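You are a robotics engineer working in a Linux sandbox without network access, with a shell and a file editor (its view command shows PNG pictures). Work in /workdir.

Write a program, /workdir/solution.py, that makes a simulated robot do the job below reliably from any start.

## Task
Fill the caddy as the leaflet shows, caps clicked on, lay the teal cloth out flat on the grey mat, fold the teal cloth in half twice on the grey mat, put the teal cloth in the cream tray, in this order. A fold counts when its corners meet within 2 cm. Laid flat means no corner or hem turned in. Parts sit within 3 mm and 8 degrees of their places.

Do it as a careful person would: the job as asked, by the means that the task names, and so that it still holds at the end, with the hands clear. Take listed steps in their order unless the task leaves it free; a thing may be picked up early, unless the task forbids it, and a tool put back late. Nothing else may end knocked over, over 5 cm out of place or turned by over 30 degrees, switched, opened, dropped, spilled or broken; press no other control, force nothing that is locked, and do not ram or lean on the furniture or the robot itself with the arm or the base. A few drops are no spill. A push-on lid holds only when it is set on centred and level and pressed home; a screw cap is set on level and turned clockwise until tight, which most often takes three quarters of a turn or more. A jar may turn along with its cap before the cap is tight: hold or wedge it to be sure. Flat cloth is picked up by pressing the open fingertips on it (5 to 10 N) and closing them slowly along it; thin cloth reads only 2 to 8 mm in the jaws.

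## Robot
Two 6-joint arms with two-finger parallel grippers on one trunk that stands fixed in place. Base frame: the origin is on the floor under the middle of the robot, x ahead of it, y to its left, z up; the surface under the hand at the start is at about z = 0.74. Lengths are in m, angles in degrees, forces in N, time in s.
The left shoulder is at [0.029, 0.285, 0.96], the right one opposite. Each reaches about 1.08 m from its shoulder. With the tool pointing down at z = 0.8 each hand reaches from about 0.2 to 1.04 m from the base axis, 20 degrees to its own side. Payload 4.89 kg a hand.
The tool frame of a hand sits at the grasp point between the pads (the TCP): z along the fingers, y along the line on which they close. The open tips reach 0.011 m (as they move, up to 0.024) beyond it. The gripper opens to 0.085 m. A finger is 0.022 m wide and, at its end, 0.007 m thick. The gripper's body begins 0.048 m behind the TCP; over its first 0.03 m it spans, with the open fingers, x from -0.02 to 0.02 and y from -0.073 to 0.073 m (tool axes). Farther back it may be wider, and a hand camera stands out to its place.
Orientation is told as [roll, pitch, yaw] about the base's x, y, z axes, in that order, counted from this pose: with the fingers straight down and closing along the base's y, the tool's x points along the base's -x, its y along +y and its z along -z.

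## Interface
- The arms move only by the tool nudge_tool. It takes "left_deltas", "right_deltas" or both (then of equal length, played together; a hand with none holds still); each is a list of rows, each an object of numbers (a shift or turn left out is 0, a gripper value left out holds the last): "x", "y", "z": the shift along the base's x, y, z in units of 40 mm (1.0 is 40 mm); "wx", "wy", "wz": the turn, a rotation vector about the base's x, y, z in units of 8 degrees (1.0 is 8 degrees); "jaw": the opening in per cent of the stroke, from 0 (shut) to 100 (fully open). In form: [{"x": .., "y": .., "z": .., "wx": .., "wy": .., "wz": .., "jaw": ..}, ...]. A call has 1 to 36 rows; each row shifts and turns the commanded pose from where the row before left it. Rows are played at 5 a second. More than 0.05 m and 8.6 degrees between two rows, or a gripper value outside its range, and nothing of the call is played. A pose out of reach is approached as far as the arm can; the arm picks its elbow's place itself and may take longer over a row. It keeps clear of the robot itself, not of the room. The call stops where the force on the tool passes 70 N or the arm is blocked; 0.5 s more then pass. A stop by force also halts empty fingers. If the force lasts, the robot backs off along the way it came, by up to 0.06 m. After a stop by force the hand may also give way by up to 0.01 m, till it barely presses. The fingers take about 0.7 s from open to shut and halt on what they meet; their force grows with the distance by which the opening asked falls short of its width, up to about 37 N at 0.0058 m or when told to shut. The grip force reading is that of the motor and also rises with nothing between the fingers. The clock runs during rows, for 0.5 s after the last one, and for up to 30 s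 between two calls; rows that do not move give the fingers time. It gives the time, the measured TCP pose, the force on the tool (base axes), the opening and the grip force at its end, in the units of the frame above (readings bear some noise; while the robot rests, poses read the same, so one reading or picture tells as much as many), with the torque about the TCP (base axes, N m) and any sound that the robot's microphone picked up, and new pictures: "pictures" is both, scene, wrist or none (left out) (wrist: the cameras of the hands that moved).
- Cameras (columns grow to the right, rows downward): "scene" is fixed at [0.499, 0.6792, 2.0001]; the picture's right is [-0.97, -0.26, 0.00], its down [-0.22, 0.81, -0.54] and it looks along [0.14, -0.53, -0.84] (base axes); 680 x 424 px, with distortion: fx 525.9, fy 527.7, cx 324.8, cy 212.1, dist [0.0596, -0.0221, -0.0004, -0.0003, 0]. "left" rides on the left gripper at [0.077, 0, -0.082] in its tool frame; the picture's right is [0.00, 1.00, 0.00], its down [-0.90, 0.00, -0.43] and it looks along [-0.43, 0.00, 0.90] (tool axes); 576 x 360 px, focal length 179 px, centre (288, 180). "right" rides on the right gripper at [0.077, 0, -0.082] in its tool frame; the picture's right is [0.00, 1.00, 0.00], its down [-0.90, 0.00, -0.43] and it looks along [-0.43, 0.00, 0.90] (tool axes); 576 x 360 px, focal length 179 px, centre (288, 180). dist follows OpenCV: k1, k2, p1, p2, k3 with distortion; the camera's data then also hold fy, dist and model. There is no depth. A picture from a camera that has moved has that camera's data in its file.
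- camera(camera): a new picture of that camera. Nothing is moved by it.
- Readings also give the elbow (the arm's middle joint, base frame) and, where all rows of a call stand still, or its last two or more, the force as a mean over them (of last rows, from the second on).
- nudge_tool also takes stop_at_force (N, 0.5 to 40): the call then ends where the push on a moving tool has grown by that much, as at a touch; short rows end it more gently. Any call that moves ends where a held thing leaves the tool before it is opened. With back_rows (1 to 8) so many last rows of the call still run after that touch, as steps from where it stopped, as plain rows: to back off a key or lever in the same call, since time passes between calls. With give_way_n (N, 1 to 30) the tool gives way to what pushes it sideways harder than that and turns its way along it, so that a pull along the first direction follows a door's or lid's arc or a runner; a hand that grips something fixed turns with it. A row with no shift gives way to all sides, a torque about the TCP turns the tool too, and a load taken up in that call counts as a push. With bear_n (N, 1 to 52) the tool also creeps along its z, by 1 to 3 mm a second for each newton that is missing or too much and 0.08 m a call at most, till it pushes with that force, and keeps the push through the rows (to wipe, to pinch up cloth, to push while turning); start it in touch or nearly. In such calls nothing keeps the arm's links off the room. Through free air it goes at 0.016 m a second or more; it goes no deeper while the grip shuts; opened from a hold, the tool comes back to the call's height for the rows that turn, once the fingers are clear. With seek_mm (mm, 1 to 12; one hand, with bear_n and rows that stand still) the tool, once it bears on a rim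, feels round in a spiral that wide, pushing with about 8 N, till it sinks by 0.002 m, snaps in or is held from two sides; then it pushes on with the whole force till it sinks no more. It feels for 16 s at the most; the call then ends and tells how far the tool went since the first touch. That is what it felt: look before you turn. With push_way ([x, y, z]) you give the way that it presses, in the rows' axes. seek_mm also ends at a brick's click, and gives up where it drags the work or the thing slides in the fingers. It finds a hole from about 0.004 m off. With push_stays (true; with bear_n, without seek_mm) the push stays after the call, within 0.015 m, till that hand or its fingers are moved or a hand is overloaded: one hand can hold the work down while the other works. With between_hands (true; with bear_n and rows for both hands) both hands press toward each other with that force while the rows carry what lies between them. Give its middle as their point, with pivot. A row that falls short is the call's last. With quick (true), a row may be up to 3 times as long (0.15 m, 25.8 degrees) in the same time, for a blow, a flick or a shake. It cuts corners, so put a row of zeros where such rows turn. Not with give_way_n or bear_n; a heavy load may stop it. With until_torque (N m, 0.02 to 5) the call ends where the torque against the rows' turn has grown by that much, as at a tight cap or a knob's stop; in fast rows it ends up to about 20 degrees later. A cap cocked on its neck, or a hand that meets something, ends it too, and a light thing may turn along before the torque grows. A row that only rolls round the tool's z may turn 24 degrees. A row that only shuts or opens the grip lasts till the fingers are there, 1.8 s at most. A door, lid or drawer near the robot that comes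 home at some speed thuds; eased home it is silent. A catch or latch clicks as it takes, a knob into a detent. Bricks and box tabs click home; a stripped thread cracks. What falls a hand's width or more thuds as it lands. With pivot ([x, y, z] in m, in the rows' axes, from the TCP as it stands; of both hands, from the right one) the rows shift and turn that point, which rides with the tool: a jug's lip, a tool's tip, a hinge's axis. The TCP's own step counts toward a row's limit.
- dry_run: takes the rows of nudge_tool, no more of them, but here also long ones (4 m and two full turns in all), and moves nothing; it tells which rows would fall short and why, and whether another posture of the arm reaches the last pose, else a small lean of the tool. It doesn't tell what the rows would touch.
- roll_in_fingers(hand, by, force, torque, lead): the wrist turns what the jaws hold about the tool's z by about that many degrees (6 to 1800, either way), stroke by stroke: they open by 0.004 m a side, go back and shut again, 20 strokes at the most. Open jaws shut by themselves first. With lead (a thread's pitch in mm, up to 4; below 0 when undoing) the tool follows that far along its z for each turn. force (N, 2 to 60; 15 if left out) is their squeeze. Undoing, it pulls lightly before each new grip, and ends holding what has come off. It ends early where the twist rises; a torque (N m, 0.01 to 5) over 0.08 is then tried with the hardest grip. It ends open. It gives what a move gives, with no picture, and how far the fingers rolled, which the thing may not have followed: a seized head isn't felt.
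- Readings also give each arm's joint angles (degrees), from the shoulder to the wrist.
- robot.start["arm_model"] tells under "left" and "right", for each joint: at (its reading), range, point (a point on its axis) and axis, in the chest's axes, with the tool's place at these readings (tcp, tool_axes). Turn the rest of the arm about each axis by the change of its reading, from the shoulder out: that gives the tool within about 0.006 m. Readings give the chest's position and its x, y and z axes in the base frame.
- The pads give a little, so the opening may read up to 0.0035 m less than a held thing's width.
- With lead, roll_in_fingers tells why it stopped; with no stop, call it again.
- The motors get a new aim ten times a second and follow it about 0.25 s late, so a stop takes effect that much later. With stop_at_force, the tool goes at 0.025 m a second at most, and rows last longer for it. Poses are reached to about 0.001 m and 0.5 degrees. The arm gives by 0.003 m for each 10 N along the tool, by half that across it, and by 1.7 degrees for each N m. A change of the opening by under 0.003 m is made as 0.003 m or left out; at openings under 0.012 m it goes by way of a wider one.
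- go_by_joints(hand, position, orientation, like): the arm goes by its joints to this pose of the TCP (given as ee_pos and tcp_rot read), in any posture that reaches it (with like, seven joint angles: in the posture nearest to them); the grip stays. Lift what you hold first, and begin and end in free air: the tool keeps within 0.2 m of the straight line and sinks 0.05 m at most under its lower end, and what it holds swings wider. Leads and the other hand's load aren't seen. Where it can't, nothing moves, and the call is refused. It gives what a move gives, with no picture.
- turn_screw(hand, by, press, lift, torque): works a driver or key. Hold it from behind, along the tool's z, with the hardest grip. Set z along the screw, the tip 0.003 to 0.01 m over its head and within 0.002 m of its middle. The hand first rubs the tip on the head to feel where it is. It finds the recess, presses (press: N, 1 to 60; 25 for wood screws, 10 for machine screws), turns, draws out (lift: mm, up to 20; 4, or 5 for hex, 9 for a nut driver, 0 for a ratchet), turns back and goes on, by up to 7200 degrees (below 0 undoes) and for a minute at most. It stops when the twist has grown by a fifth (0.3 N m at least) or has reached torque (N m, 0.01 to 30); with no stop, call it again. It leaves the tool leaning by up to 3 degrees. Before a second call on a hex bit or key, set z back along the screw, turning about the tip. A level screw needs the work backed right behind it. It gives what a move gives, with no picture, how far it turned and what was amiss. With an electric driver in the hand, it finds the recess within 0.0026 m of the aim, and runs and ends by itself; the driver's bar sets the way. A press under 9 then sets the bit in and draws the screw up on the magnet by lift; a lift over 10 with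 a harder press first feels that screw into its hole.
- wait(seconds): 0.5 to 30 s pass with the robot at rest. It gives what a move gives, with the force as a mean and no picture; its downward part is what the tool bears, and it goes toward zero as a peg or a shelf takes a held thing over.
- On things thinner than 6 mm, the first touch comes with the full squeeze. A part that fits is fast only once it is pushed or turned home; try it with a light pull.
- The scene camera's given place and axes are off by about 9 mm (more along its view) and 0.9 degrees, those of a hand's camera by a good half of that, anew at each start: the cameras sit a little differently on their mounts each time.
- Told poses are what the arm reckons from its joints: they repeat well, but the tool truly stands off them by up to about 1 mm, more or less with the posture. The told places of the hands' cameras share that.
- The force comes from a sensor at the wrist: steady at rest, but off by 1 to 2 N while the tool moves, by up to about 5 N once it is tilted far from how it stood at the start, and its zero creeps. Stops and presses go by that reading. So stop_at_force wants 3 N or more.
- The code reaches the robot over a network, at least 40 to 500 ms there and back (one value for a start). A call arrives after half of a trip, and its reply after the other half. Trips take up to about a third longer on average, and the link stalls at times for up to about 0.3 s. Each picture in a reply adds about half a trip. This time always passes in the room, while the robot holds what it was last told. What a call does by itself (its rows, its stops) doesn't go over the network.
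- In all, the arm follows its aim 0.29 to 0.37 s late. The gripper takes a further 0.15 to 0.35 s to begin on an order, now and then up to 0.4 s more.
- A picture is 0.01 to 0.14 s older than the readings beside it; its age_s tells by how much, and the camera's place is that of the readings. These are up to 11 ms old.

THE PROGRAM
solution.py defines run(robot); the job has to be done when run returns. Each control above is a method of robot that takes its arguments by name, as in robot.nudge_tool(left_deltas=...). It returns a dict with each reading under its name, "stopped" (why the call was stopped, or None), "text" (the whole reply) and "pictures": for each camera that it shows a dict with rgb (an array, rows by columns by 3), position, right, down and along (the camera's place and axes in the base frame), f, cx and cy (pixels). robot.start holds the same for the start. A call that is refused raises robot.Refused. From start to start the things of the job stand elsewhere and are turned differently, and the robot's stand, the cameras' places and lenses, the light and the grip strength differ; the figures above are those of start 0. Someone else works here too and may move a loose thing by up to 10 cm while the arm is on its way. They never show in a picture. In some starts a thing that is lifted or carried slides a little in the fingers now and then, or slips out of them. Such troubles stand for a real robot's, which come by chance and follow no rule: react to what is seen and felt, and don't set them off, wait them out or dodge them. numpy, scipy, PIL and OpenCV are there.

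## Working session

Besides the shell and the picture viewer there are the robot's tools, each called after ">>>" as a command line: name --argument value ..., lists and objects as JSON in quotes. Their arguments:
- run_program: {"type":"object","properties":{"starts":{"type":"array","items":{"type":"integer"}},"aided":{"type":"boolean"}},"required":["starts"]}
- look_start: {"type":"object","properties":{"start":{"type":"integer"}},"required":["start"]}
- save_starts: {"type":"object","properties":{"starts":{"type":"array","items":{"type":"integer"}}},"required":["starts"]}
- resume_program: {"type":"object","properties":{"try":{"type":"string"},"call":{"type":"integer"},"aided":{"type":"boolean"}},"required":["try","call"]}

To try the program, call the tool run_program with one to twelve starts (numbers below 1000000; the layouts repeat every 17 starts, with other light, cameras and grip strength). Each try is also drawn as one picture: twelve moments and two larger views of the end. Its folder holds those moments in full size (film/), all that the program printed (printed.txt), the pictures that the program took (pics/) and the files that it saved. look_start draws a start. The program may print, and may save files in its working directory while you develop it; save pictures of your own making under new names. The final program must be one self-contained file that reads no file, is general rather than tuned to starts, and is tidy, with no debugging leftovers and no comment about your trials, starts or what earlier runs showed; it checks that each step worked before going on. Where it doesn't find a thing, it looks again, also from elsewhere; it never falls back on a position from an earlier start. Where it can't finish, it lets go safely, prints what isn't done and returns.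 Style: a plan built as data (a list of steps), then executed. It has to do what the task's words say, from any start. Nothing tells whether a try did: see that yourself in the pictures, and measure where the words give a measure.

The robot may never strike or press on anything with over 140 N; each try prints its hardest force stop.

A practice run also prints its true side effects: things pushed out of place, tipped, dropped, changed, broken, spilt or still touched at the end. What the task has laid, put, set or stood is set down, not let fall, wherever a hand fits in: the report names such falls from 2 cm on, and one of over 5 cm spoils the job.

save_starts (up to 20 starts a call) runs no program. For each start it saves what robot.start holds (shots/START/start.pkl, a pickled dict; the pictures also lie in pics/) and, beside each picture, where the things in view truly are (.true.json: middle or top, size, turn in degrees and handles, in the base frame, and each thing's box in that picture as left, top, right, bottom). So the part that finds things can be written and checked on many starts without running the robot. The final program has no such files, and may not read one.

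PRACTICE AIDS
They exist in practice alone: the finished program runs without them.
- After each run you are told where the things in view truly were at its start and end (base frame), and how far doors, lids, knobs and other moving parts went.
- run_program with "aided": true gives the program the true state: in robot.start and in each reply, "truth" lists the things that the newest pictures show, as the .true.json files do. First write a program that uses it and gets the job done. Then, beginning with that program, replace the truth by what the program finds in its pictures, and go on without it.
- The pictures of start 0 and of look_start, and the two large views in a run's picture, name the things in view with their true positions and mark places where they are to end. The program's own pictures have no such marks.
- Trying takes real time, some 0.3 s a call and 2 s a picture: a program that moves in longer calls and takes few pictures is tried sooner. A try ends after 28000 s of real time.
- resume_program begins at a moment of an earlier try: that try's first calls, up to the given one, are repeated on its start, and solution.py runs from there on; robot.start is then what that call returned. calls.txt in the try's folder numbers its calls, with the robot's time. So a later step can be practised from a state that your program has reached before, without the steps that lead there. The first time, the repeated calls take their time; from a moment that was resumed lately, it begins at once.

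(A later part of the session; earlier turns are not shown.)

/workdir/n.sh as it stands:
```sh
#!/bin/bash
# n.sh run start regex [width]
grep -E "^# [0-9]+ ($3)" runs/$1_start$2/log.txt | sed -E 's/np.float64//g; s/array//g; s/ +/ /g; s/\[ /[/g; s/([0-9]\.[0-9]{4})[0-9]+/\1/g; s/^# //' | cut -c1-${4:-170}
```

>>> run_program --starts '[47,48,49,50,51,52,53,54,55,56,57,58]' --aided true

```text
start 47: the program ran to its end; ended at 1095 s after 592 calls; force stops 0; side effects: none; picture: runs/044_start47/film.png
truly, at the start (base frame, m): screen spray bottle middle [0.668, -0.242, 0.782], turned 90.0 degrees; alcohol bottle middle [0.757, -0.372, 0.777], turned -80.0 degrees; lens polish bottle middle [0.649, -0.372, 0.773], turned 21.0 degrees; swab tube middle [0.741, -0.273, 0.767], turned 17.0 degrees; air blower middle [0.659, -0.438, 0.781], turned 119.0 degrees; lens brush middle [0.601, -0.247, 0.775], turned -73.0 degrees; cleaning putty pot middle [0.728, -0.201, 0.761], turned 1.0 degrees; blue bottle cap middle [0.745, -0.474, 0.75], turned -136.0 degrees; red bottle cap middle [0.67, -0.522, 0.75], turned 97.0 degrees; green bottle cap middle [0.631, -0.297, 0.75], turned 46.0 degrees; teal cloth middle [0.683, 0.37, 0.763], its own corners [[0.605, 0.44, 0.754], [0.67, 0.414, 0.741], [0.772, 0.302, 0.741], [0.664, 0.441, 0.759]], 16% lying open; grey mat top [0.783, 0.015, 0.742], turned -90.0 degrees; cream tray top [0.915, 0.338, 0.744], turned -91.0 degrees; cleaning caddy middle [0.866, -0.325, 0.75], turned -90.0 degrees
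truly, at the end (base frame, m): screen spray bottle middle [0.894, -0.265, 0.786], turned 90.0 degrees; alcohol bottle middle [0.894, -0.325, 0.781], turned -79.0 degrees; lens polish bottle middle [0.894, -0.385, 0.777], turned 68.0 degrees; swab tube middle [0.838, -0.244, 0.772], turned 16.0 degrees; air blower middle [0.838, -0.297, 0.786], turned 120.0 degrees; lens brush middle [0.836, -0.352, 0.779], turned -73.0 degrees; cleaning putty pot middle [0.836, -0.403, 0.766], turned -8.0 degrees; blue bottle cap middle [0.894, -0.265, 0.827], turned -136.0 degrees; red bottle cap middle [0.894, -0.325, 0.817], turned 133.0 degrees; green bottle cap middle [0.894, -0.385, 0.809], turned 74.0 degrees; teal cloth middle [0.902, 0.335, 0.749], its own corners [[0.965, 0.255, 0.753], [0.961, 0.256, 0.746], [0.963, 0.262, 0.745], [0.945, 0.276, 0.774]], 25% lying open; grey mat top [0.783, 0.015, 0.742], turned -90.0 degrees; cream tray top [0.915, 0.338, 0.744], turned -91.0 degrees; cream tray middle [0.915, 0.338, 0.751], turned -91.0 degrees; cleaning caddy middle [0.866, -0.325, 0.75], turned -90.0 degrees
real 2245

start 48: the program ran to its end; ended at 861 s after 488 calls; force stops 0; side effects: none; picture: runs/044_start48/film.png
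truly, at the start (base frame, m): screen spray bottle middle [0.678, -0.398, 0.782], turned -91.0 degrees; alcohol bottle middle [0.641, -0.214, 0.777], turned 58.0 degrees; lens polish bottle middle [0.582, -0.369, 0.773], turned 125.0 degrees; swab tube middle [0.714, -0.17, 0.767], turned 81.0 degrees; air blower middle [0.655, -0.486, 0.781], turned -39.0 degrees; lens brush middle [0.665, -0.164, 0.775], turned 32.0 degrees; cleaning putty pot middle [0.524, -0.178, 0.761], turned -19.0 degrees; blue bottle cap middle [0.711, -0.317, 0.75], turned 133.0 degrees; red bottle cap middle [0.551, -0.25, 0.75], turned -120.0 degrees; green bottle cap middle [0.581, -0.182, 0.75], turned 171.0 degrees; teal cloth middle [0.605, 0.377, 0.768], its own corners [[0.522, 0.433, 0.754], [0.607, 0.398, 0.741], [0.68, 0.398, 0.741], [0.551, 0.402, 0.77]], 18% lying open; grey mat top [0.733, 0.065, 0.742], turned -90.0 degrees; cream tray top [0.879, 0.39, 0.744], turned -88.0 degrees; cleaning caddy middle [0.816, -0.275, 0.75], turned -90.0 degrees
truly, at the end (base frame, m): screen spray bottle middle [0.844, -0.215, 0.786], turned -90.0 degrees; alcohol bottle middle [0.844, -0.275, 0.781], turned 27.0 degrees; lens polish bottle middle [0.844, -0.335, 0.777], turned 125.0 degrees; swab tube middle [0.787, -0.193, 0.772], turned 76.0 degrees; air blower middle [0.787, -0.247, 0.786], turned -40.0 degrees; lens brush middle [0.786, -0.301, 0.779], turned 32.0 degrees; cleaning putty pot middle [0.788, -0.353, 0.766], turned -19.0 degrees; blue bottle cap middle [0.844, -0.215, 0.827], turned 134.0 degrees; red bottle cap middle [0.844, -0.275, 0.817], turned -102.0 degrees; green bottle cap middle [0.844, -0.335, 0.809], turned 164.0 degrees; teal cloth middle [0.868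, 0.39, 0.75], its own corners [[0.786, 0.319, 0.746], [0.798, 0.319, 0.745], [0.797, 0.332, 0.745], [0.822, 0.35, 0.768]], 27% lying open; grey mat top [0.733, 0.065, 0.742], turned -90.0 degrees; cream tray top [0.879, 0.39, 0.744], turned -88.0 degrees; cream tray middle [0.879, 0.39, 0.751], turned -88.0 degrees; cleaning caddy middle [0.816, -0.275, 0.75], turned -90.0 degrees
real 1625

start 49: the program ran to its end; ended at 957 s after 535 calls; force stops 0; side effects: none; picture: runs/044_start49/film.png
truly, at the start (base frame, m): screen spray bottle middle [0.516, -0.259, 0.782], turned 153.0 degrees; alcohol bottle middle [0.475, -0.084, 0.777], turned 68.0 degrees; lens polish bottle middle [0.594, -0.261, 0.773], turned -44.0 degrees; swab tube middle [0.649, -0.192, 0.767], turned 93.0 degrees; air blower middle [0.717, -0.451, 0.781], turned -179.0 degrees; lens brush middle [0.558, -0.411, 0.775], turned -10.0 degrees; cleaning putty pot middle [0.575, -0.472, 0.761], turned 35.0 degrees; blue bottle cap middle [0.665, -0.3, 0.75], turned 0.0 degrees; red bottle cap middle [0.572, -0.205, 0.75], turned -3.0 degrees; green bottle cap middle [0.584, -0.162, 0.75], turned -105.0 degrees; teal cloth middle [0.571, 0.354, 0.757], its own corners [[0.522, 0.441, 0.771], [0.562, 0.385, 0.741], [0.692, 0.29, 0.747], [0.561, 0.446, 0.745]], 28% lying open; grey mat top [0.683, 0.065, 0.742], turned -90.0 degrees; cream tray top [0.846, 0.427, 0.744], turned -86.0 degrees; cleaning caddy middle [0.766, -0.275, 0.75], turned -90.0 degrees; cream tray middle [0.846, 0.427, 0.751], turned -86.0 degrees
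truly, at the end (base frame, m): screen spray bottle middle [0.794, -0.215, 0.786], turned 153.0 degrees; alcohol bottle middle [0.794, -0.275, 0.781], turned 68.0 degrees; lens polish bottle middle [0.793, -0.336, 0.777], turned -44.0 degrees; swab tube middle [0.737, -0.195, 0.772], turned 93.0 degrees; air blower middle [0.737, -0.248, 0.786], turned -179.0 degrees; lens brush middle [0.737, -0.303, 0.779], turned -10.0 degrees; cleaning putty pot middle [0.736, -0.354, 0.766], turned 73.0 degrees; blue bottle cap middle [0.794, -0.215, 0.827], turned 0.0 degrees; red bottle cap middle [0.794, -0.275, 0.817], turned -4.0 degrees; green bottle cap middle [0.793, -0.336, 0.809], turned -29.0 degrees; teal cloth middle [0.834, 0.42, 0.751], its own corners [[0.749, 0.358, 0.756], [0.764, 0.363, 0.745], [0.755, 0.379, 0.759], [0.757, 0.353, 0.752]], 26% lying open; grey mat top [0.683, 0.065, 0.742], turned -90.0 degrees; cream tray top [0.846, 0.427, 0.744], turned -86.0 degrees; cream tray middle [0.846, 0.427, 0.751], turned -86.0 degrees; cleaning caddy middle [0.766, -0.275, 0.75], turned -90.0 degrees
real 1730

start 50: the program ran to its end; ended at 979 s after 526 calls; force stops 1, the hardest at 70 N; side effects: none; picture: runs/044_start50/film.png
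truly, at the start (base frame, m): screen spray bottle middle [0.4, -0.202, 0.782], turned 111.0 degrees; alcohol bottle middle [0.39, -0.542, 0.777], turned 146.0 degrees; lens polish bottle middle [0.33, -0.411, 0.773], turned -72.0 degrees; swab tube middle [0.537, -0.507, 0.767], turned 158.0 degrees; air blower middle [0.447, -0.273, 0.781], turned 55.0 degrees; lens brush middle [0.607, -0.514, 0.775], turned -146.0 degrees; cleaning putty pot middle [0.455, -0.348, 0.761], turned -37.0 degrees; blue bottle cap middle [0.315, -0.317, 0.75], turned 83.0 degrees; red bottle cap middle [0.287, -0.209, 0.75], turned -22.0 degrees; green bottle cap middle [0.336, -0.254, 0.75], turned -61.0 degrees; teal cloth middle [0.345, 0.333, 0.761], its own corners [[0.3, 0.419, 0.748], [0.362, 0.371, 0.741], [0.435, 0.283, 0.745], [0.291, 0.372, 0.749]], 20% lying open; grey mat top [0.483, 0.015, 0.742], turned -90.0 degrees; cream tray top [0.646, 0.337, 0.744], turned -107.0 degrees; cleaning caddy middle [0.566, -0.325, 0.75], turned -90.0 degrees; cream tray middle [0.646, 0.337, 0.751], turned -107.0 degrees; leaflet middle [0.808, -0.093, 0.873], turned -87.0 degrees
truly, at the end (base frame, m): screen spray bottle middle [0.594, -0.265, 0.786], turned 111.0 degrees; alcohol bottle middle [0.594, -0.325, 0.781], turned 147.0 degrees; lens polish bottle middle [0.594, -0.385, 0.777], turned -73.0 degrees; swab tube middle [0.537, -0.243, 0.772], turned 160.0 degrees; air blower middle [0.537, -0.298, 0.786], turned 54.0 degrees; lens brush middle [0.537, -0.351, 0.779], turned -145.0 degrees; cleaning putty pot middle [0.537, -0.404, 0.766], turned -1.0 degrees; blue bottle cap middle [0.594, -0.265, 0.827], turned 82.0 degrees; red bottle cap middle [0.594, -0.325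, 0.817], turned -18.0 degrees; green bottle cap middle [0.594, -0.385, 0.809], turned -61.0 degrees; teal cloth middle [0.636, 0.335, 0.749], its own corners [[0.675, 0.239, 0.746], [0.66, 0.24, 0.745], [0.678, 0.251, 0.747], [0.676, 0.255, 0.754]], 27% lying open; grey mat top [0.483, 0.015, 0.742], turned -90.0 degrees; cream tray top [0.646, 0.337, 0.744], turned -107.0 degrees; cream tray middle [0.646, 0.337, 0.751], turned -107.0 degrees; cleaning caddy middle [0.566, -0.325, 0.75], turned -90.0 degrees
real 1896

start 51: the program ran to its end; ended at 1268 s after 616 calls; force stops 0; side effects: none; picture: runs/044_start51/film.png
truly, at the start (base frame, m): screen spray bottle middle [0.654, -0.381, 0.782], turned 124.0 degrees; alcohol bottle middle [0.73, -0.501, 0.777], turned -164.0 degrees; lens polish bottle middle [0.801, -0.609, 0.773], turned 133.0 degrees; swab tube middle [0.616, -0.478, 0.767], turned 176.0 degrees; air blower middle [0.594, -0.42, 0.781], turned 178.0 degrees; lens brush middle [0.623, -0.571, 0.775], turned 166.0 degrees; cleaning putty pot middle [0.713, -0.3, 0.761], turned -2.0 degrees; blue bottle cap middle [0.676, -0.571, 0.75], turned -111.0 degrees; red bottle cap middle [0.653, -0.275, 0.75], turned -124.0 degrees; green bottle cap middle [0.721, -0.375, 0.75], turned 146.0 degrees; teal cloth middle [0.644, 0.278, 0.756], its own corners [[0.587, 0.367, 0.769], [0.637, 0.315, 0.741], [0.737, 0.243, 0.741], [0.649, 0.371, 0.741]], 27% lying open; grey mat top [0.783, -0.035, 0.742], turned -90.0 degrees; cream tray top [0.931, 0.306, 0.744], turned -95.0 degrees
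truly, at the end (base frame, m): screen spray bottle middle [0.894, -0.315, 0.786], turned 124.0 degrees; alcohol bottle middle [0.894, -0.375, 0.781], turned -165.0 degrees; lens polish bottle middle [0.894, -0.435, 0.777], turned 133.0 degrees; swab tube middle [0.838, -0.294, 0.772], turned 178.0 degrees; air blower middle [0.837, -0.349, 0.786], turned -165.0 degrees; lens brush middle [0.836, -0.402, 0.779], turned 166.0 degrees; cleaning putty pot middle [0.837, -0.454, 0.766], turned -2.0 degrees; blue bottle cap middle [0.894, -0.315, 0.827], turned -110.0 degrees; red bottle cap middle [0.894, -0.375, 0.817], turned -124.0 degrees; green bottle cap middle [0.894, -0.435, 0.809], turned -176.0 degrees; teal cloth middle [0.751, -0.051, 0.744], its own corners [[0.898, 0.097, 0.75], [0.873, -0.167, 0.766], [0.605, -0.202, 0.743], [0.602, 0.095, 0.743]], 100% lying open; grey mat top [0.783, -0.035, 0.742], turned -90.0 degrees; cream tray top [0.931, 0.306, 0.744], turned -95.0 degrees; cream tray middle [0.931, 0.306, 0.751], turned -95.0 degrees; cleaning caddy middle [0.866, -0.375, 0.75], turned -90.0 degrees; leaflet middle [1.092, -0.218, 0.873], turned -102.0 degrees
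the first fold is askew
TimeUp()
real 2324

start 52: the program ran to its end; ended at 1153 s after 639 calls; force stops 0; side effects: sc cloth is still touched; picture: runs/044_start52/film.png
truly, at the start (base frame, m): screen spray bottle middle [0.72, -0.309, 0.782], turned -141.0 degrees; alcohol bottle middle [0.753, -0.386, 0.777], turned 63.0 degrees; lens polish bottle middle [0.852, -0.616, 0.773], turned -88.0 degrees; swab tube middle [0.757, -0.55, 0.767], turned -73.0 degrees; air blower middle [0.771, -0.476, 0.781], turned 169.0 degrees; lens brush middle [0.827, -0.537, 0.775], turned 104.0 degrees; cleaning putty pot middle [0.821, -0.338, 0.761], turned -85.0 degrees; blue bottle cap middle [0.785, -0.614, 0.75], turned -25.0 degrees; red bottle cap middle [0.691, -0.569, 0.75], turned -149.0 degrees; green bottle cap middle [0.668, -0.312, 0.75], turned 175.0 degrees; teal cloth middle [0.767, 0.227, 0.765], its own corners [[0.713, 0.31, 0.766], [0.773, 0.249, 0.741], [0.869, 0.161, 0.745], [0.732, 0.288, 0.782]], 20% lying open; grey mat top [0.883, -0.085, 0.742], turned -90.0 degrees; cream tray top [1.049, 0.277, 0.744], turned -101.0 degrees; cleaning caddy middle [0.966, -0.425, 0.75], turned -90.0 degrees
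truly, at the end (base frame, m): screen spray bottle middle [0.994, -0.364, 0.786], turned -139.0 degrees; alcohol bottle middle [0.994, -0.425, 0.781], turned 83.0 degrees; lens polish bottle middle [0.994, -0.484, 0.777], turned -90.0 degrees; swab tube middle [0.937, -0.343, 0.772], turned -73.0 degrees; air blower middle [0.938, -0.397, 0.786], turned 165.0 degrees; lens brush middle [0.937, -0.451, 0.779], turned 104.0 degrees; cleaning putty pot middle [0.938, -0.504, 0.766], turned -85.0 degrees; blue bottle cap middle [0.994, -0.364, 0.827], turned 6.0 degrees; red bottle cap middle [0.994, -0.425, 0.817], turned -148.0 degrees; green bottle cap middle [0.994, -0.484, 0.809], turned 173.0 degrees; teal cloth middle [0.776, -0.077, 0.749], its own corners [[0.879, -0.094, 0.743], [0.726, 0.097, 0.768], [0.926, -0.048, 0.743], [0.744, -0.272, 0.743]], 52% lying open; grey mat top [0.883, -0.085, 0.742], turned -90.0 degrees; cream tray top [1.049, 0.277, 0.744], turned -101.0 degrees; cleaning caddy middle [0.966, -0.425, 0.75], turned -90.0 degrees; cream tray middle [1.049, 0.277, 0.751], turned -101.0 degrees
TimeUp()
real 2176

start 53: the program ran to its end; ended at 985 s after 491 calls; force stops 0; side effects: none; picture: runs/044_start53/film.png
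truly, at the start (base frame, m): screen spray bottle middle [0.646, -0.407, 0.782], turned -18.0 degrees; alcohol bottle middle [0.717, -0.392, 0.777], turned 152.0 degrees; lens polish bottle middle [0.716, -0.291, 0.773], turned -61.0 degrees; swab tube middle [0.741, -0.19, 0.767], turned 85.0 degrees; air blower middle [0.65, -0.312, 0.781], turned 30.0 degrees; lens brush middle [0.824, -0.183, 0.775], turned -124.0 degrees; cleaning putty pot middle [0.663, -0.191, 0.761], turned 73.0 degrees; blue bottle cap middle [0.903, -0.496, 0.75], turned -165.0 degrees; red bottle cap middle [0.752, -0.46, 0.75], turned 34.0 degrees; green bottle cap middle [0.803, -0.252, 0.75], turned -170.0 degrees; teal cloth middle [0.736, 0.403, 0.758], its own corners [[0.654, 0.459, 0.766], [0.722, 0.438, 0.741], [0.812, 0.332, 0.742], [0.713, 0.489, 0.744]], 23% lying open; grey mat top [0.833, 0.065, 0.742], turned -90.0 degrees; cream tray top [0.995, 0.4, 0.744], turned -98.0 degrees; cleaning caddy middle [0.916, -0.275, 0.75], turned -90.0 degrees
truly, at the end (base frame, m): screen spray bottle middle [0.944, -0.214, 0.786], turned -17.0 degrees; alcohol bottle middle [0.944, -0.274, 0.781], turned 154.0 degrees; lens polish bottle middle [0.944, -0.334, 0.777], turned -61.0 degrees; swab tube middle [0.888, -0.193, 0.772], turned 84.0 degrees; air blower middle [0.888, -0.248, 0.786], turned 30.0 degrees; lens brush middle [0.887, -0.302, 0.779], turned -124.0 degrees; cleaning putty pot middle [0.888, -0.353, 0.766], turned 73.0 degrees; blue bottle cap middle [0.944, -0.214, 0.827], turned -166.0 degrees; red bottle cap middle [0.944, -0.274, 0.817], turned 37.0 degrees; green bottle cap middle [0.944, -0.334, 0.809], turned 167.0 degrees; teal cloth middle [0.981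, 0.395, 0.749], its own corners [[0.888, 0.346, 0.749], [0.901, 0.353, 0.75], [0.899, 0.352, 0.745], [0.898, 0.34, 0.745]], 27% lying open; grey mat top [0.833, 0.065, 0.742], turned -90.0 degrees; cream tray top [0.995, 0.4, 0.744], turned -98.0 degrees; cream tray middle [0.995, 0.4, 0.751], turned -98.0 degrees; cleaning caddy middle [0.916, -0.275, 0.75], turned -90.0 degrees
real 1700

start 54: the program ran to its end; ended at 1183 s after 619 calls; force stops 0; side effects: sc cloth is still touched; picture: runs/044_start54/film.png
truly, at the start (base frame, m): screen spray bottle middle [0.772, -0.375, 0.782], turned 143.0 degrees; alcohol bottle middle [0.735, -0.279, 0.777], turned 78.0 degrees; lens polish bottle middle [0.691, -0.362, 0.773], turned 37.0 degrees; swab tube middle [0.892, -0.569, 0.767], turned -48.0 degrees; air blower middle [0.727, -0.447, 0.781], turned -86.0 degrees; lens brush middle [0.683, -0.307, 0.775], turned -26.0 degrees; cleaning putty pot middle [0.629, -0.23, 0.761], turned 98.0 degrees; blue bottle cap middle [0.744, -0.525, 0.75], turned -5.0 degrees; red bottle cap middle [0.817, -0.449, 0.75], turned 125.0 degrees; green bottle cap middle [0.637, -0.335, 0.75], turned -133.0 degrees; teal cloth middle [0.73, 0.28, 0.765], its own corners [[0.668, 0.359, 0.746], [0.735, 0.299, 0.741], [0.822, 0.249, 0.742], [0.703, 0.342, 0.765]], 18% lying open; grey mat top [0.833, -0.035, 0.742], turned -90.0 degrees; cream tray top [1.031, 0.293, 0.744], turned -89.0 degrees
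truly, at the end (base frame, m): screen spray bottle middle [0.944, -0.315, 0.786], turned 143.0 degrees; alcohol bottle middle [0.944, -0.376, 0.781], turned 77.0 degrees; lens polish bottle middle [0.944, -0.436, 0.777], turned 82.0 degrees; swab tube middle [0.888, -0.294, 0.772], turned -45.0 degrees; air blower middle [0.887, -0.349, 0.786], turned -85.0 degrees; lens brush middle [0.886, -0.403, 0.779], turned -26.0 degrees; cleaning putty pot middle [0.888, -0.455, 0.766], turned 98.0 degrees; blue bottle cap middle [0.944, -0.315, 0.827], turned 33.0 degrees; red bottle cap middle [0.944, -0.376, 0.817], turned 138.0 degrees; green bottle cap middle [0.944, -0.436, 0.809], turned -134.0 degrees; teal cloth middle [0.762, -0.076, 0.766], its own corners [[0.74, -0.255, 0.787], [0.767, -0.027, 0.745], [0.756, 0.029, 0.768], [0.786, -0.062, 0.743]], 30% lying open; grey mat top [0.833, -0.035, 0.742], turned -90.0 degrees; cream tray top [1.031, 0.293, 0.744], turned -89.0 degrees; cleaning caddy middle [0.916, -0.375, 0.75], turned -90.0 degrees; cream tray middle [1.031, 0.293, 0.751], turned -89.0 degrees; leaflet middle [1.164, -0.127, 0.873], turned -91.0 degrees
TimeUp()
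real 2561

start 55: the program ran to its end; ended at 1248 s after 619 calls; force stops 0; side effects: none; picture: runs/044_start55/film.png
truly, at the start (base frame, m): screen spray bottle middle [0.605, -0.544, 0.782], turned -16.0 degrees; alcohol bottle middle [0.644, -0.381, 0.777], turned 86.0 degrees; lens polish bottle middle [0.634, -0.453, 0.773], turned 63.0 degrees; swab tube middle [0.633, -0.329, 0.767], turned 48.0 degrees; air blower middle [0.554, -0.341, 0.781], turned 177.0 degrees; lens brush middle [0.701, -0.356, 0.775], turned -13.0 degrees; cleaning putty pot middle [0.706, -0.259, 0.761], turned 42.0 degrees; blue bottle cap middle [0.798, -0.48, 0.75], turned -111.0 degrees; red bottle cap middle [0.539, -0.264, 0.75], turned -1.0 degrees; green bottle cap middle [0.638, -0.216, 0.75], turned 46.0 degrees; teal cloth middle [0.581, 0.279, 0.766], its own corners [[0.528, 0.359, 0.77], [0.591, 0.319, 0.741], [0.659, 0.253, 0.744], [0.553, 0.342, 0.765]], 18% lying open; grey mat top [0.733, 0.015, 0.742], turned -90.0 degrees; cream tray top [0.863, 0.361, 0.744], turned -89.0 degrees; cleaning caddy middle [0.816, -0.325, 0.75], turned -90.0 degrees
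truly, at the end (base frame, m): screen spray bottle middle [0.843, -0.266, 0.786], turned -14.0 degrees; alcohol bottle middle [0.843, -0.326, 0.781], turned 20.0 degrees; lens polish bottle middle [0.844, -0.386, 0.777], turned 33.0 degrees; swab tube middle [0.787, -0.245, 0.772], turned 47.0 degrees; air blower middle [0.787, -0.299, 0.786], turned 176.0 degrees; lens brush middle [0.787, -0.353, 0.779], turned -13.0 degrees; cleaning putty pot middle [0.787, -0.405, 0.766], turned 43.0 degrees; blue bottle cap middle [0.843, -0.266, 0.827], turned -76.0 degrees; red bottle cap middle [0.843, -0.326, 0.817], turned 43.0 degrees; green bottle cap middle [0.844, -0.386, 0.809], turned 45.0 degrees; teal cloth middle [0.862, 0.364, 0.749], its own corners [[0.933, 0.286, 0.745], [0.915, 0.283, 0.745], [0.92, 0.299, 0.745], [0.933, 0.292, 0.747]], 26% lying open; grey mat top [0.733, 0.015, 0.742], turned -90.0 degrees; cream tray top [0.863, 0.361, 0.744], turned -89.0 degrees; cream tray middle [0.863, 0.361, 0.751], turned -89.0 degrees; cleaning caddy middle [0.816, -0.325, 0.75], turned -90.0 degrees; leaflet middle [1.028, -0.243, 0.873], turned -98.0 degrees
the layers don't slide on each other
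TimeUp()
real 2165

start 56: the program ran to its end; ended at 1197 s after 610 calls; force stops 0; side effects: none; picture: runs/044_start56/film.png
truly, at the start (base frame, m): screen spray bottle middle [0.743, -0.333, 0.782], turned 13.0 degrees; alcohol bottle middle [0.811, -0.322, 0.777], turned 167.0 degrees; lens polish bottle middle [0.717, -0.506, 0.773], turned -28.0 degrees; swab tube middle [0.867, -0.52, 0.767], turned 122.0 degrees; air blower middle [0.781, -0.56, 0.781], turned 139.0 degrees; lens brush middle [0.755, -0.389, 0.775], turned -7.0 degrees; cleaning putty pot middle [0.656, -0.282, 0.761], turned -2.0 degrees; blue bottle cap middle [0.652, -0.392, 0.75], turned -123.0 degrees; red bottle cap middle [0.647, -0.466, 0.75], turned -33.0 degrees; green bottle cap middle [0.824, -0.263, 0.75], turned -74.0 degrees; teal cloth middle [0.689, 0.223, 0.764], its own corners [[0.62, 0.293, 0.744], [0.69, 0.248, 0.741], [0.764, 0.205, 0.741], [0.67, 0.3, 0.76]], 19% lying open; grey mat top [0.833, -0.035, 0.742], turned -90.0 degrees; cream tray top [1.012, 0.296, 0.744], turned -83.0 degrees; cleaning caddy middle [0.916, -0.375, 0.75], turned -90.0 degrees
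truly, at the end (base frame, m): screen spray bottle middle [0.943, -0.315, 0.786], turned 43.0 degrees; alcohol bottle middle [0.944, -0.375, 0.781], turned 166.0 degrees; lens polish bottle middle [0.944, -0.434, 0.777], turned -28.0 degrees; swab tube middle [0.888, -0.293, 0.772], turned 104.0 degrees; air blower middle [0.887, -0.348, 0.786], turned 139.0 degrees; lens brush middle [0.886, -0.402, 0.779], turned -7.0 degrees; cleaning putty pot middle [0.888, -0.454, 0.766], turned -2.0 degrees; blue bottle cap middle [0.943, -0.315, 0.827], turned -123.0 degrees; red bottle cap middle [0.944, -0.375, 0.817], turned -34.0 degrees; teal cloth middle [0.812, -0.036, 0.744], its own corners [[0.663, -0.182, 0.743], [0.958, -0.175, 0.743], [0.932, 0.111, 0.743], [0.667, 0.107, 0.743]], 93% lying open; grey mat top [0.833, -0.035, 0.742], turned -90.0 degrees; cream tray top [1.012, 0.296, 0.744], turned -83.0 degrees; leaflet middle [1.141, -0.193, 0.873], turned -94.0 degrees; cleaning caddy middle [0.916, -0.375, 0.75], turned -90.0 degrees; cream tray middle [1.012, 0.296, 0.751], turned -83.0 degrees
TimeUp()
real 2192

start 57: the program ran to its end; ended at 927 s after 544 calls; force stops 0; side effects: none; picture: runs/044_start57/film.png
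truly, at the start (base frame, m): screen spray bottle middle [0.807, -0.356, 0.782], turned 97.0 degrees; alcohol bottle middle [0.812, -0.21, 0.777], turned -8.0 degrees; lens polish bottle middle [0.758, -0.285, 0.773], turned -44.0 degrees; swab tube middle [0.842, -0.509, 0.767], turned -12.0 degrees; air blower middle [0.659, -0.441, 0.781], turned 175.0 degrees; lens brush middle [0.789, -0.558, 0.775], turned -22.0 degrees; cleaning putty pot middle [0.668, -0.504, 0.761], turned 120.0 degrees; blue bottle cap middle [0.655, -0.317, 0.75], turned 66.0 degrees; red bottle cap middle [0.808, -0.459, 0.75], turned 38.0 degrees; green bottle cap middle [0.701, -0.299, 0.75], turned 94.0 degrees; teal cloth middle [0.69, 0.325, 0.757], its own corners [[0.618, 0.402, 0.771], [0.673, 0.343, 0.741], [0.772, 0.308, 0.741], [0.677, 0.413, 0.741]], 27% lying open; grey mat top [0.833, 0.015, 0.742], turned -90.0 degrees; cream tray top [0.978, 0.346, 0.744], turned -100.0 degrees; cleaning caddy middle [0.916, -0.325, 0.75], turned -90.0 degrees
truly, at the end (base frame, m): screen spray bottle middle [0.944, -0.265, 0.786], turned 97.0 degrees; alcohol bottle middle [0.944, -0.325, 0.781], turned -7.0 degrees; lens polish bottle middle [0.944, -0.385, 0.777], turned -45.0 degrees; swab tube middle [0.888, -0.244, 0.772], turned -13.0 degrees; air blower middle [0.887, -0.299, 0.786], turned 174.0 degrees; lens brush middle [0.887, -0.352, 0.779], turned -22.0 degrees; cleaning putty pot middle [0.887, -0.405, 0.766], turned 165.0 degrees; blue bottle cap middle [0.944, -0.265, 0.827], turned 67.0 degrees; red bottle cap middle [0.944, -0.325, 0.817], turned 39.0 degrees; green bottle cap middle [0.944, -0.385, 0.809], turned 94.0 degrees; teal cloth middle [0.968,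 0.343, 0.753], its own corners [[0.981, 0.274, 0.745], [1.034, 0.278, 0.749], [1.019, 0.253, 0.757], [1.005, 0.25, 0.746]], 25% lying open; grey mat top [0.833, 0.015, 0.742], turned -90.0 degrees; cream tray top [0.978, 0.346, 0.744], turned -100.0 degrees; cream tray middle [0.978, 0.346, 0.751], turned -100.0 degrees; cleaning caddy middle [0.916, -0.325, 0.75], turned -90.0 degrees
real 1832

start 58: the program ran to its end; ended at 807 s after 451 calls; force stops 0; side effects: none; picture: runs/044_start58/film.png
truly, at the start (base frame, m): screen spray bottle middle [0.615, -0.355, 0.782], turned -11.0 degrees; alcohol bottle middle [0.666, -0.18, 0.777], turned 173.0 degrees; lens polish bottle middle [0.626, -0.241, 0.773], turned 179.0 degrees; swab tube middle [0.533, -0.264, 0.767], turned -130.0 degrees; air blower middle [0.706, -0.242, 0.781], turned 11.0 degrees; lens brush middle [0.672, -0.407, 0.775], turned -35.0 degrees; cleaning putty pot middle [0.598, -0.175, 0.761], turned -55.0 degrees; blue bottle cap middle [0.645, -0.292, 0.75], turned -116.0 degrees; red bottle cap middle [0.551, -0.386, 0.75], turned -134.0 degrees; green bottle cap middle [0.707, -0.36, 0.75], turned 160.0 degrees; teal cloth middle [0.618, 0.364, 0.759], its own corners [[0.577, 0.454, 0.775], [0.615, 0.402, 0.741], [0.693, 0.324, 0.741], [0.624, 0.435, 0.76]], 24% lying open; grey mat top [0.733, 0.065, 0.742], turned -90.0 degrees; cream tray top [0.875, 0.391, 0.744], turned -86.0 degrees; cleaning caddy middle [0.816, -0.275, 0.75], turned -90.0 degrees; cream tray middle [0.875, 0.391, 0.751], turned -86.0 degrees
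truly, at the end (base frame, m): screen spray bottle middle [0.843, -0.215, 0.786], turned -10.0 degrees; alcohol bottle middle [0.843, -0.276, 0.781], turned 173.0 degrees; lens polish bottle middle [0.844, -0.336, 0.777], turned 178.0 degrees; swab tube middle [0.787, -0.195, 0.772], turned -130.0 degrees; air blower middle [0.787, -0.249, 0.786], turned 11.0 degrees; lens brush middle [0.786, -0.303, 0.779], turned -35.0 degrees; cleaning putty pot middle [0.787, -0.355, 0.766], turned -56.0 degrees; blue bottle cap middle [0.843, -0.215, 0.827], turned -115.0 degrees; red bottle cap middle [0.843, -0.276, 0.817], turned -134.0 degrees; green bottle cap middle [0.844, -0.336, 0.809], turned 143.0 degrees; teal cloth middle [0.875, 0.386, 0.749], its own corners [[0.806, 0.317, 0.745], [0.803, 0.314, 0.746], [0.805, 0.311, 0.754], [0.819, 0.334, 0.765]], 26% lying open; grey mat top [0.733, 0.065, 0.742], turned -90.0 degrees; cream tray top [0.875, 0.391, 0.744], turned -86.0 degrees; cream tray middle [0.875, 0.391, 0.751], turned -86.0 degrees; cleaning caddy middle [0.816, -0.275, 0.75], turned -90.0 degrees
real 1299
```

```bash
cd /workdir; cat > t_sum.py <<'EOF'
import re,glob,sys,numpy as np,itertools
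def spread(line):
    c=np.array([[float(v) for v in m] for m in re.findall(r'\((-?\d+), (-?\d+), (?:np.float64\()?(-?[\d.]+)',line)])
    return int(max(np.linalg.norm(a-b) for a,b in itertools.combinations(c,2)))
for f in sorted(glob.glob(f'/workdir/runs/{sys.argv[1]}_*/log.txt')):
    out=[]; last=''; t0=0
    for l in open(f):
        if not l.startswith('# '): continue
        w=l.split(); k=w[2]
        if k=='DONE': out.append(f"[{w[3].replace('lay_','').replace('fold_','').replace('put_in_','')} #{w[1]} {float(w[4])-t0:.0f}s]"); t0=float(w[4])
        elif k=='TRUE':
            last=w[3]
            if last=='laid': out.append(w[5])
            if last=='heap': out.append('H')
            if last=='hem': out.append('h')
            if last=='trail': out.append('t')
            if last=='bare': out.append('b')
        elif k=='TAUTEN': out.append('T')
        elif k in('LOST','END','FAILED','SLIP'): out.append('!'+w[1]+' '+' '.join(w[3:])[:34]+'!')
        elif k=='ERR' and last in('fold2','tray'): out.append(f'{last[0]}{spread(l)}')
    print(f.split('start')[1][:-8],' '.join(out))
EOF
python3 t_sum.py 044
```

```text
47 [caddy #244 387s] 0.16 H t t t t 0.92 h 0.97 h 0.99 T 1.0 [flat #502 544s] [once #522 40s] b b b f35 [again #564 73s] f35 f36 t37 [tray #592 49s]
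48 [caddy #236 369s] 0.18 H t t 0.79 h 0.98 T 1.0 [flat #379 296s] [once #399 39s] b b b b b f36 [again #460 102s] f36 f41 t52 [tray #488 55s]
49 [caddy #234 371s] 0.28 H t 0.75 h 0.99 T 1.0 h 1.0 T 1.0 [flat #405 351s] [once #425 39s] b b b b b b b f23 [again #507 140s] f23 f22 t27 [tray #535 55s]
50 [caddy #236 384s] 0.2 H t t t 0.85 h 1.0 T 1.0 [flat #438 432s] [once #458 41s] b b b f23 [again #499 72s] f23 f24 t23 [tray #526 49s]
51 [caddy #262 458s] 0.27 H t t t 1.0 T 1.0 h 0.96 h 1.0 T 1.0 [flat #474 490s] [once #495 45s] !498 Lost('the first fold is askew')! 0.36 H t 0.72 h 1.0 T !616 TimeUp()!
52 [caddy #236 348s] 0.2 H t t t 0.72 H t t t t !577 the cloth doesn't hang open! 0.2 H t t !639 TimeUp()!
53 [caddy #234 429s] 0.23 H t 0.84 h !312 the hand doesn't get to the cloth! 0.84 h !318 the hand doesn't get to the cloth! 0.84 h 1.0 T 1.0 [flat #372 310s] [once #392 42s] b b b b b b f17 [again #463 141s] f17 f19 t15 [tray #491 61s]
54 [caddy #237 383s] 0.18 H t t t t t t t t !516 the cloth doesn't hang open! 0.26 H t t t t !619 TimeUp()!
55 [caddy #239 432s] 0.18 H t t 1.0 T 1.0 [flat #348 247s] [once #368 45s] b b b b b b b b !443 Lost("the layers don't slide on ea! 0.52 H t 0.99 T 1.0 [flat #533 338s] [once #553 49s] b b b f26 [again #594 82s] f26 f24 !619 TimeUp()!
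56 [caddy #235 393s] 0.19 H t t t t 0.92 h 0.97 T 0.96 h 0.96 T 0.97 h 0.96 T 0.96 h 0.94 h !610 TimeUp()!
57 [caddy #252 374s] 0.27 H t t t t 1.0 T 1.0 [flat #438 378s] [once #458 33s] b b b b b f24 [again #517 94s] f24 f23 t53 [tray #544 47s]
58 [caddy #236 376s] 0.24 H t 0.88 h 0.98 T 0.98 [flat #362 262s] [once #382 41s] b b b f23 [again #423 72s] f23 f26 t31 [tray #451 56s]
```

```bash
cd /workdir && for s in 47 48 49 50 53 55 57 58; do echo "== $s"; ./n.sh 044 $s 'ERR|strip|gaps|DONE' 150 | grep -B7 'DONE fold_again' | grep -v quad | tail -6 | head -5 | sed 's/(\([0-9.]*\)))/\1)/g'; done; python3 sheet.py 044 'fold2' 4 300 47,48,49,50,53,55,57,58 || cat sheet.py
```

```text
== 47
544 strip [0.15 0.2957 0.1469 0.2945] 60.4 bared [6.7037 8.7115 5. ] ends [9.375 4. ]
544 ERR [(7, -150, 3.0), (5, 144, 13.0), (0, 138, 9.0), (-12, -132, 27.0)]
551 gaps {'left': (0.004, 7.8), 'right': (0.0032, 22.2)}
557 ERR [(5, 10, 25.0), (-19, -1, 28.0), (-17, -2, 35.0), (32, -7, 45.0)]
564 ERR [(7, 9, 6.0), (5, 2, 1.0), (-5, 0, 1.0), (-8, -12, 30.0)]
== 48
440 strip [0.1517 0.2907 0.149 0.2967] -59.3 bared [8.5926 7.9808 7.2885] ends [8.5625 10.25 ]
440 ERR [(6, 148, 1.0), (4, -148, 1.0), (0, -136, 9.0), (-10, 136, 23.0)]
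447 gaps {'left': (0.0025, 23.3), 'right': (0.0032, 23.1)}
453 ERR [(10, -16, 27.0), (-12, -3, 26.0), (-21, 5, 36.0), (23, 13, 41.0)]
460 ERR [(6, -17, 1.0), (5, 6, 2.0), (-6, 5, 1.0), (-5, 7, 26.0)]
== 49
487 strip [0.1486 0.2938 0.1497 0.2948] -60.4 bared [6.5 7.2115 6.3462] ends [2.5 4.625]
487 ERR [(5, -151, 2.0), (-3, -141, 11.0), (-5, 145, 11.0), (3, 147, 2.0)]
494 gaps {'left': (0.0023, 11.8), 'right': (0.0039, 6.1)}
500 ERR [(-16, -14, 24.0), (-19, 4, 37.0), (21, 10, 31.0), (15, 0, 25.0)]
507 ERR [(1, -12, 1.0), (-6, 4, 1.0), (1, 8, 14.0), (5, 1, 5.0)]
== 50
479 strip [0.1528 0.2978 0.1483 0.2956] 60.8 bared [2.5 7.1852 7.8846] ends [7. 0.8125]
479 ERR [(-1, -145, 1.0), (4, 148, 2.0), (3, 143, 3.0), (-7, -146, 5.0)]
486 gaps {'left': (0.0032, 8.5), 'right': (0.0036, 7.0)}
492 ERR [(14, 3, 31.0), (-19, -10, 27.0), (-20, 3, 43.0), (24, 3, 46.0)]
499 ERR [(4, 5, 1.0), (10, -10, 1.0), (-10, 2, 2.0), (-3, 3, 8.0)]
== 53
443 strip [0.152 0.2934 0.15 0.296 ] -59.5 bared [12.5926 7.25 3.7885] ends [0.6875 7.8125]
443 ERR [(4, 146, 5.0), (-10, 149, 4.0), (4, -143, 3.0), (3, -152, 2.0)]
450 gaps {'left': (0.002, 38.6), 'right': (0.0031, 11.0)}
456 ERR [(1, -6, 26.0), (15, 6, 33.0), (-7, 0, 37.0), (-8, 0, 25.0)]
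463 ERR [(3, -9, 4.0), (3, 3, 6.0), (-10, 3, 1.0), (5, 4, 1.0)]
== 55
574 strip [0.1494 0.2935 0.1491 0.2946] 59.3 bared [3.0185 7.3654 4.6538] ends [2. 3.125]
574 ERR [(3, -149, 1.0), (-1, 148, 2.0), (-3, 146, 5.0), (1, -145, 3.0)]
581 gaps {'left': (0.0036, 20.7), 'right': (0.0024, 3.5)}
587 ERR [(7, 10, 26.0), (-2, -8, 26.0), (-15, -12, 39.0), (11, 9, 38.0)]
594 ERR [(6, 12, 1.0), (5, -14, 1.0), (-10, -9, 1.0), (-1, 11, 3.0)]
== 57
497 strip [0.1493 0.2948 0.15 0.2958] 60.3 bared [5.5556 7.0769 2.9038] ends [3.9375 6.5 ]
497 ERR [(-3, 144, 9.0), (1, -142, 7.0), (1, -149, 6.0), (2, 147, 6.0)]
504 gaps {'left': (0.0065, 30.4), 'right': (0.0024, 15.2)}
510 ERR [(-21, -5, 40.0), (8, 7, 45.0), (14, -2, 29.0), (-2, 0, 28.0)]
517 ERR [(-7, -9, 1.0), (-7, 10, 10.0), (7, 4, 16.0), (7, -5, 1.0)]
== 58
403 strip [0.1496 0.2946 0.1504 0.2971] -60.4 bared [5.8519 8.7407 6.3269] ends [4.0625 7.125 ]
403 ERR [(2, -142, 6.0), (5, -148, 3.0), (3, 150, 5.0), (-10, 140, 19.0)]
410 gaps {'left': (0.002, 13.0), 'right': (0.0048, 4.4)}
416 ERR [(-21, 2, 32.0), (-17, -5, 25.0), (17, -4, 25.0), (20, 7, 40.0)]
423 ERR [(-5, 3, 1.0), (2, -4, 1.0), (7, -7, 10.0), (-4, 7, 21.0)]
import sys,glob,logs
import cv2,numpy as np
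# sheet.py RUN pattern cols size [starts] : one row (or more) per start
n=int(sys.argv[1]); pat=sys.argv[2]; cols=int(sys.argv[3]); sz=int(sys.argv[4]); only=sys.argv[5:]
ims=[]; flow=pat.endswith('+'); pat=pat.rstrip('+')
for d in logs.runs(n):
    s=d.split('start')[-1]
    if only and s not in only: continue
    fs=sorted(f for p in pat.split(',') for f in glob.glob(d+'/[0-9][0-9][0-9][0-9]_'+p+'.png'))
    for f in fs:
        im=cv2.imread(f); k=sz/max(im.shape[:2]); im=cv2.resize(im,None,fx=k,fy=k,interpolation=cv2.INTER_AREA); t=np.zeros((sz,sz,3),np.uint8); t[:im.shape[0],:im.shape[1]]=im[:sz,:sz]
        cv2.putText(t,s+' '+f.split('/')[-1][:-4].lstrip('0'),(2,11),0,.4,(0,255,255)); ims.append(t)
    while len(ims)%cols and not flow: ims.append(np.zeros((sz,sz,3),np.uint8))
while len(ims)%cols: ims.append(np.zeros((sz,sz,3),np.uint8))
cv2.imwrite('v/a.png',np.vstack([np.hstack(ims[i:i+cols]) for i in range(0,len(ims),cols)]))Traceback (most recent call last):
  File "/workdir/sheet.py", line 15, in <module>
    cv2.imwrite('v/a.png',np.vstack([np.hstack(ims[i:i+cols]) for i in range(0,len(ims),cols)]))
                          ~~~~~~~~~^^^^^^^^^^^^^^^^^^^^^^^^^^^^^^^^^^^^^^^^^^^^^^^^^^^^^^^^^^^^
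    return _nx.concatenate(arrs, 0, dtype=dtype, casting=casting)
           ~~~~~~~~~~~~~~~^^^^^^^^^^^^^^^^^^^^^^^^^^^^^^^^^^^^^^^
ValueError: need at least one array to concatenate
```

```bash
cd /workdir && python3 - <<'EOF'
import glob,cv2,numpy as np
rows=[]
S=[47,48,49,50,53,55,57,58]
def last(s,p,k=-1): return sorted(glob.glob(f'runs/044_start{s}/0*_{p}.png'))[k]
ims=[]
for s in S:
    a=cv2.resize(cv2.imread(last(s,'bare')),(330,330),interpolation=cv2.INTER_AREA); b=cv2.resize(cv2.imread(last(s,'fold2')),(330,330),interpolation=cv2.INTER_AREA)
    cv2.putText(a,str(s),(2,14),0,.5,(0,255,255)); ims+= [a,b]
cv2.imwrite('v/a.png',np.vstack([np.hstack(ims[i:i+4]) for i in range(0,16,4)]))
EOF
```

```text
(no output)
```

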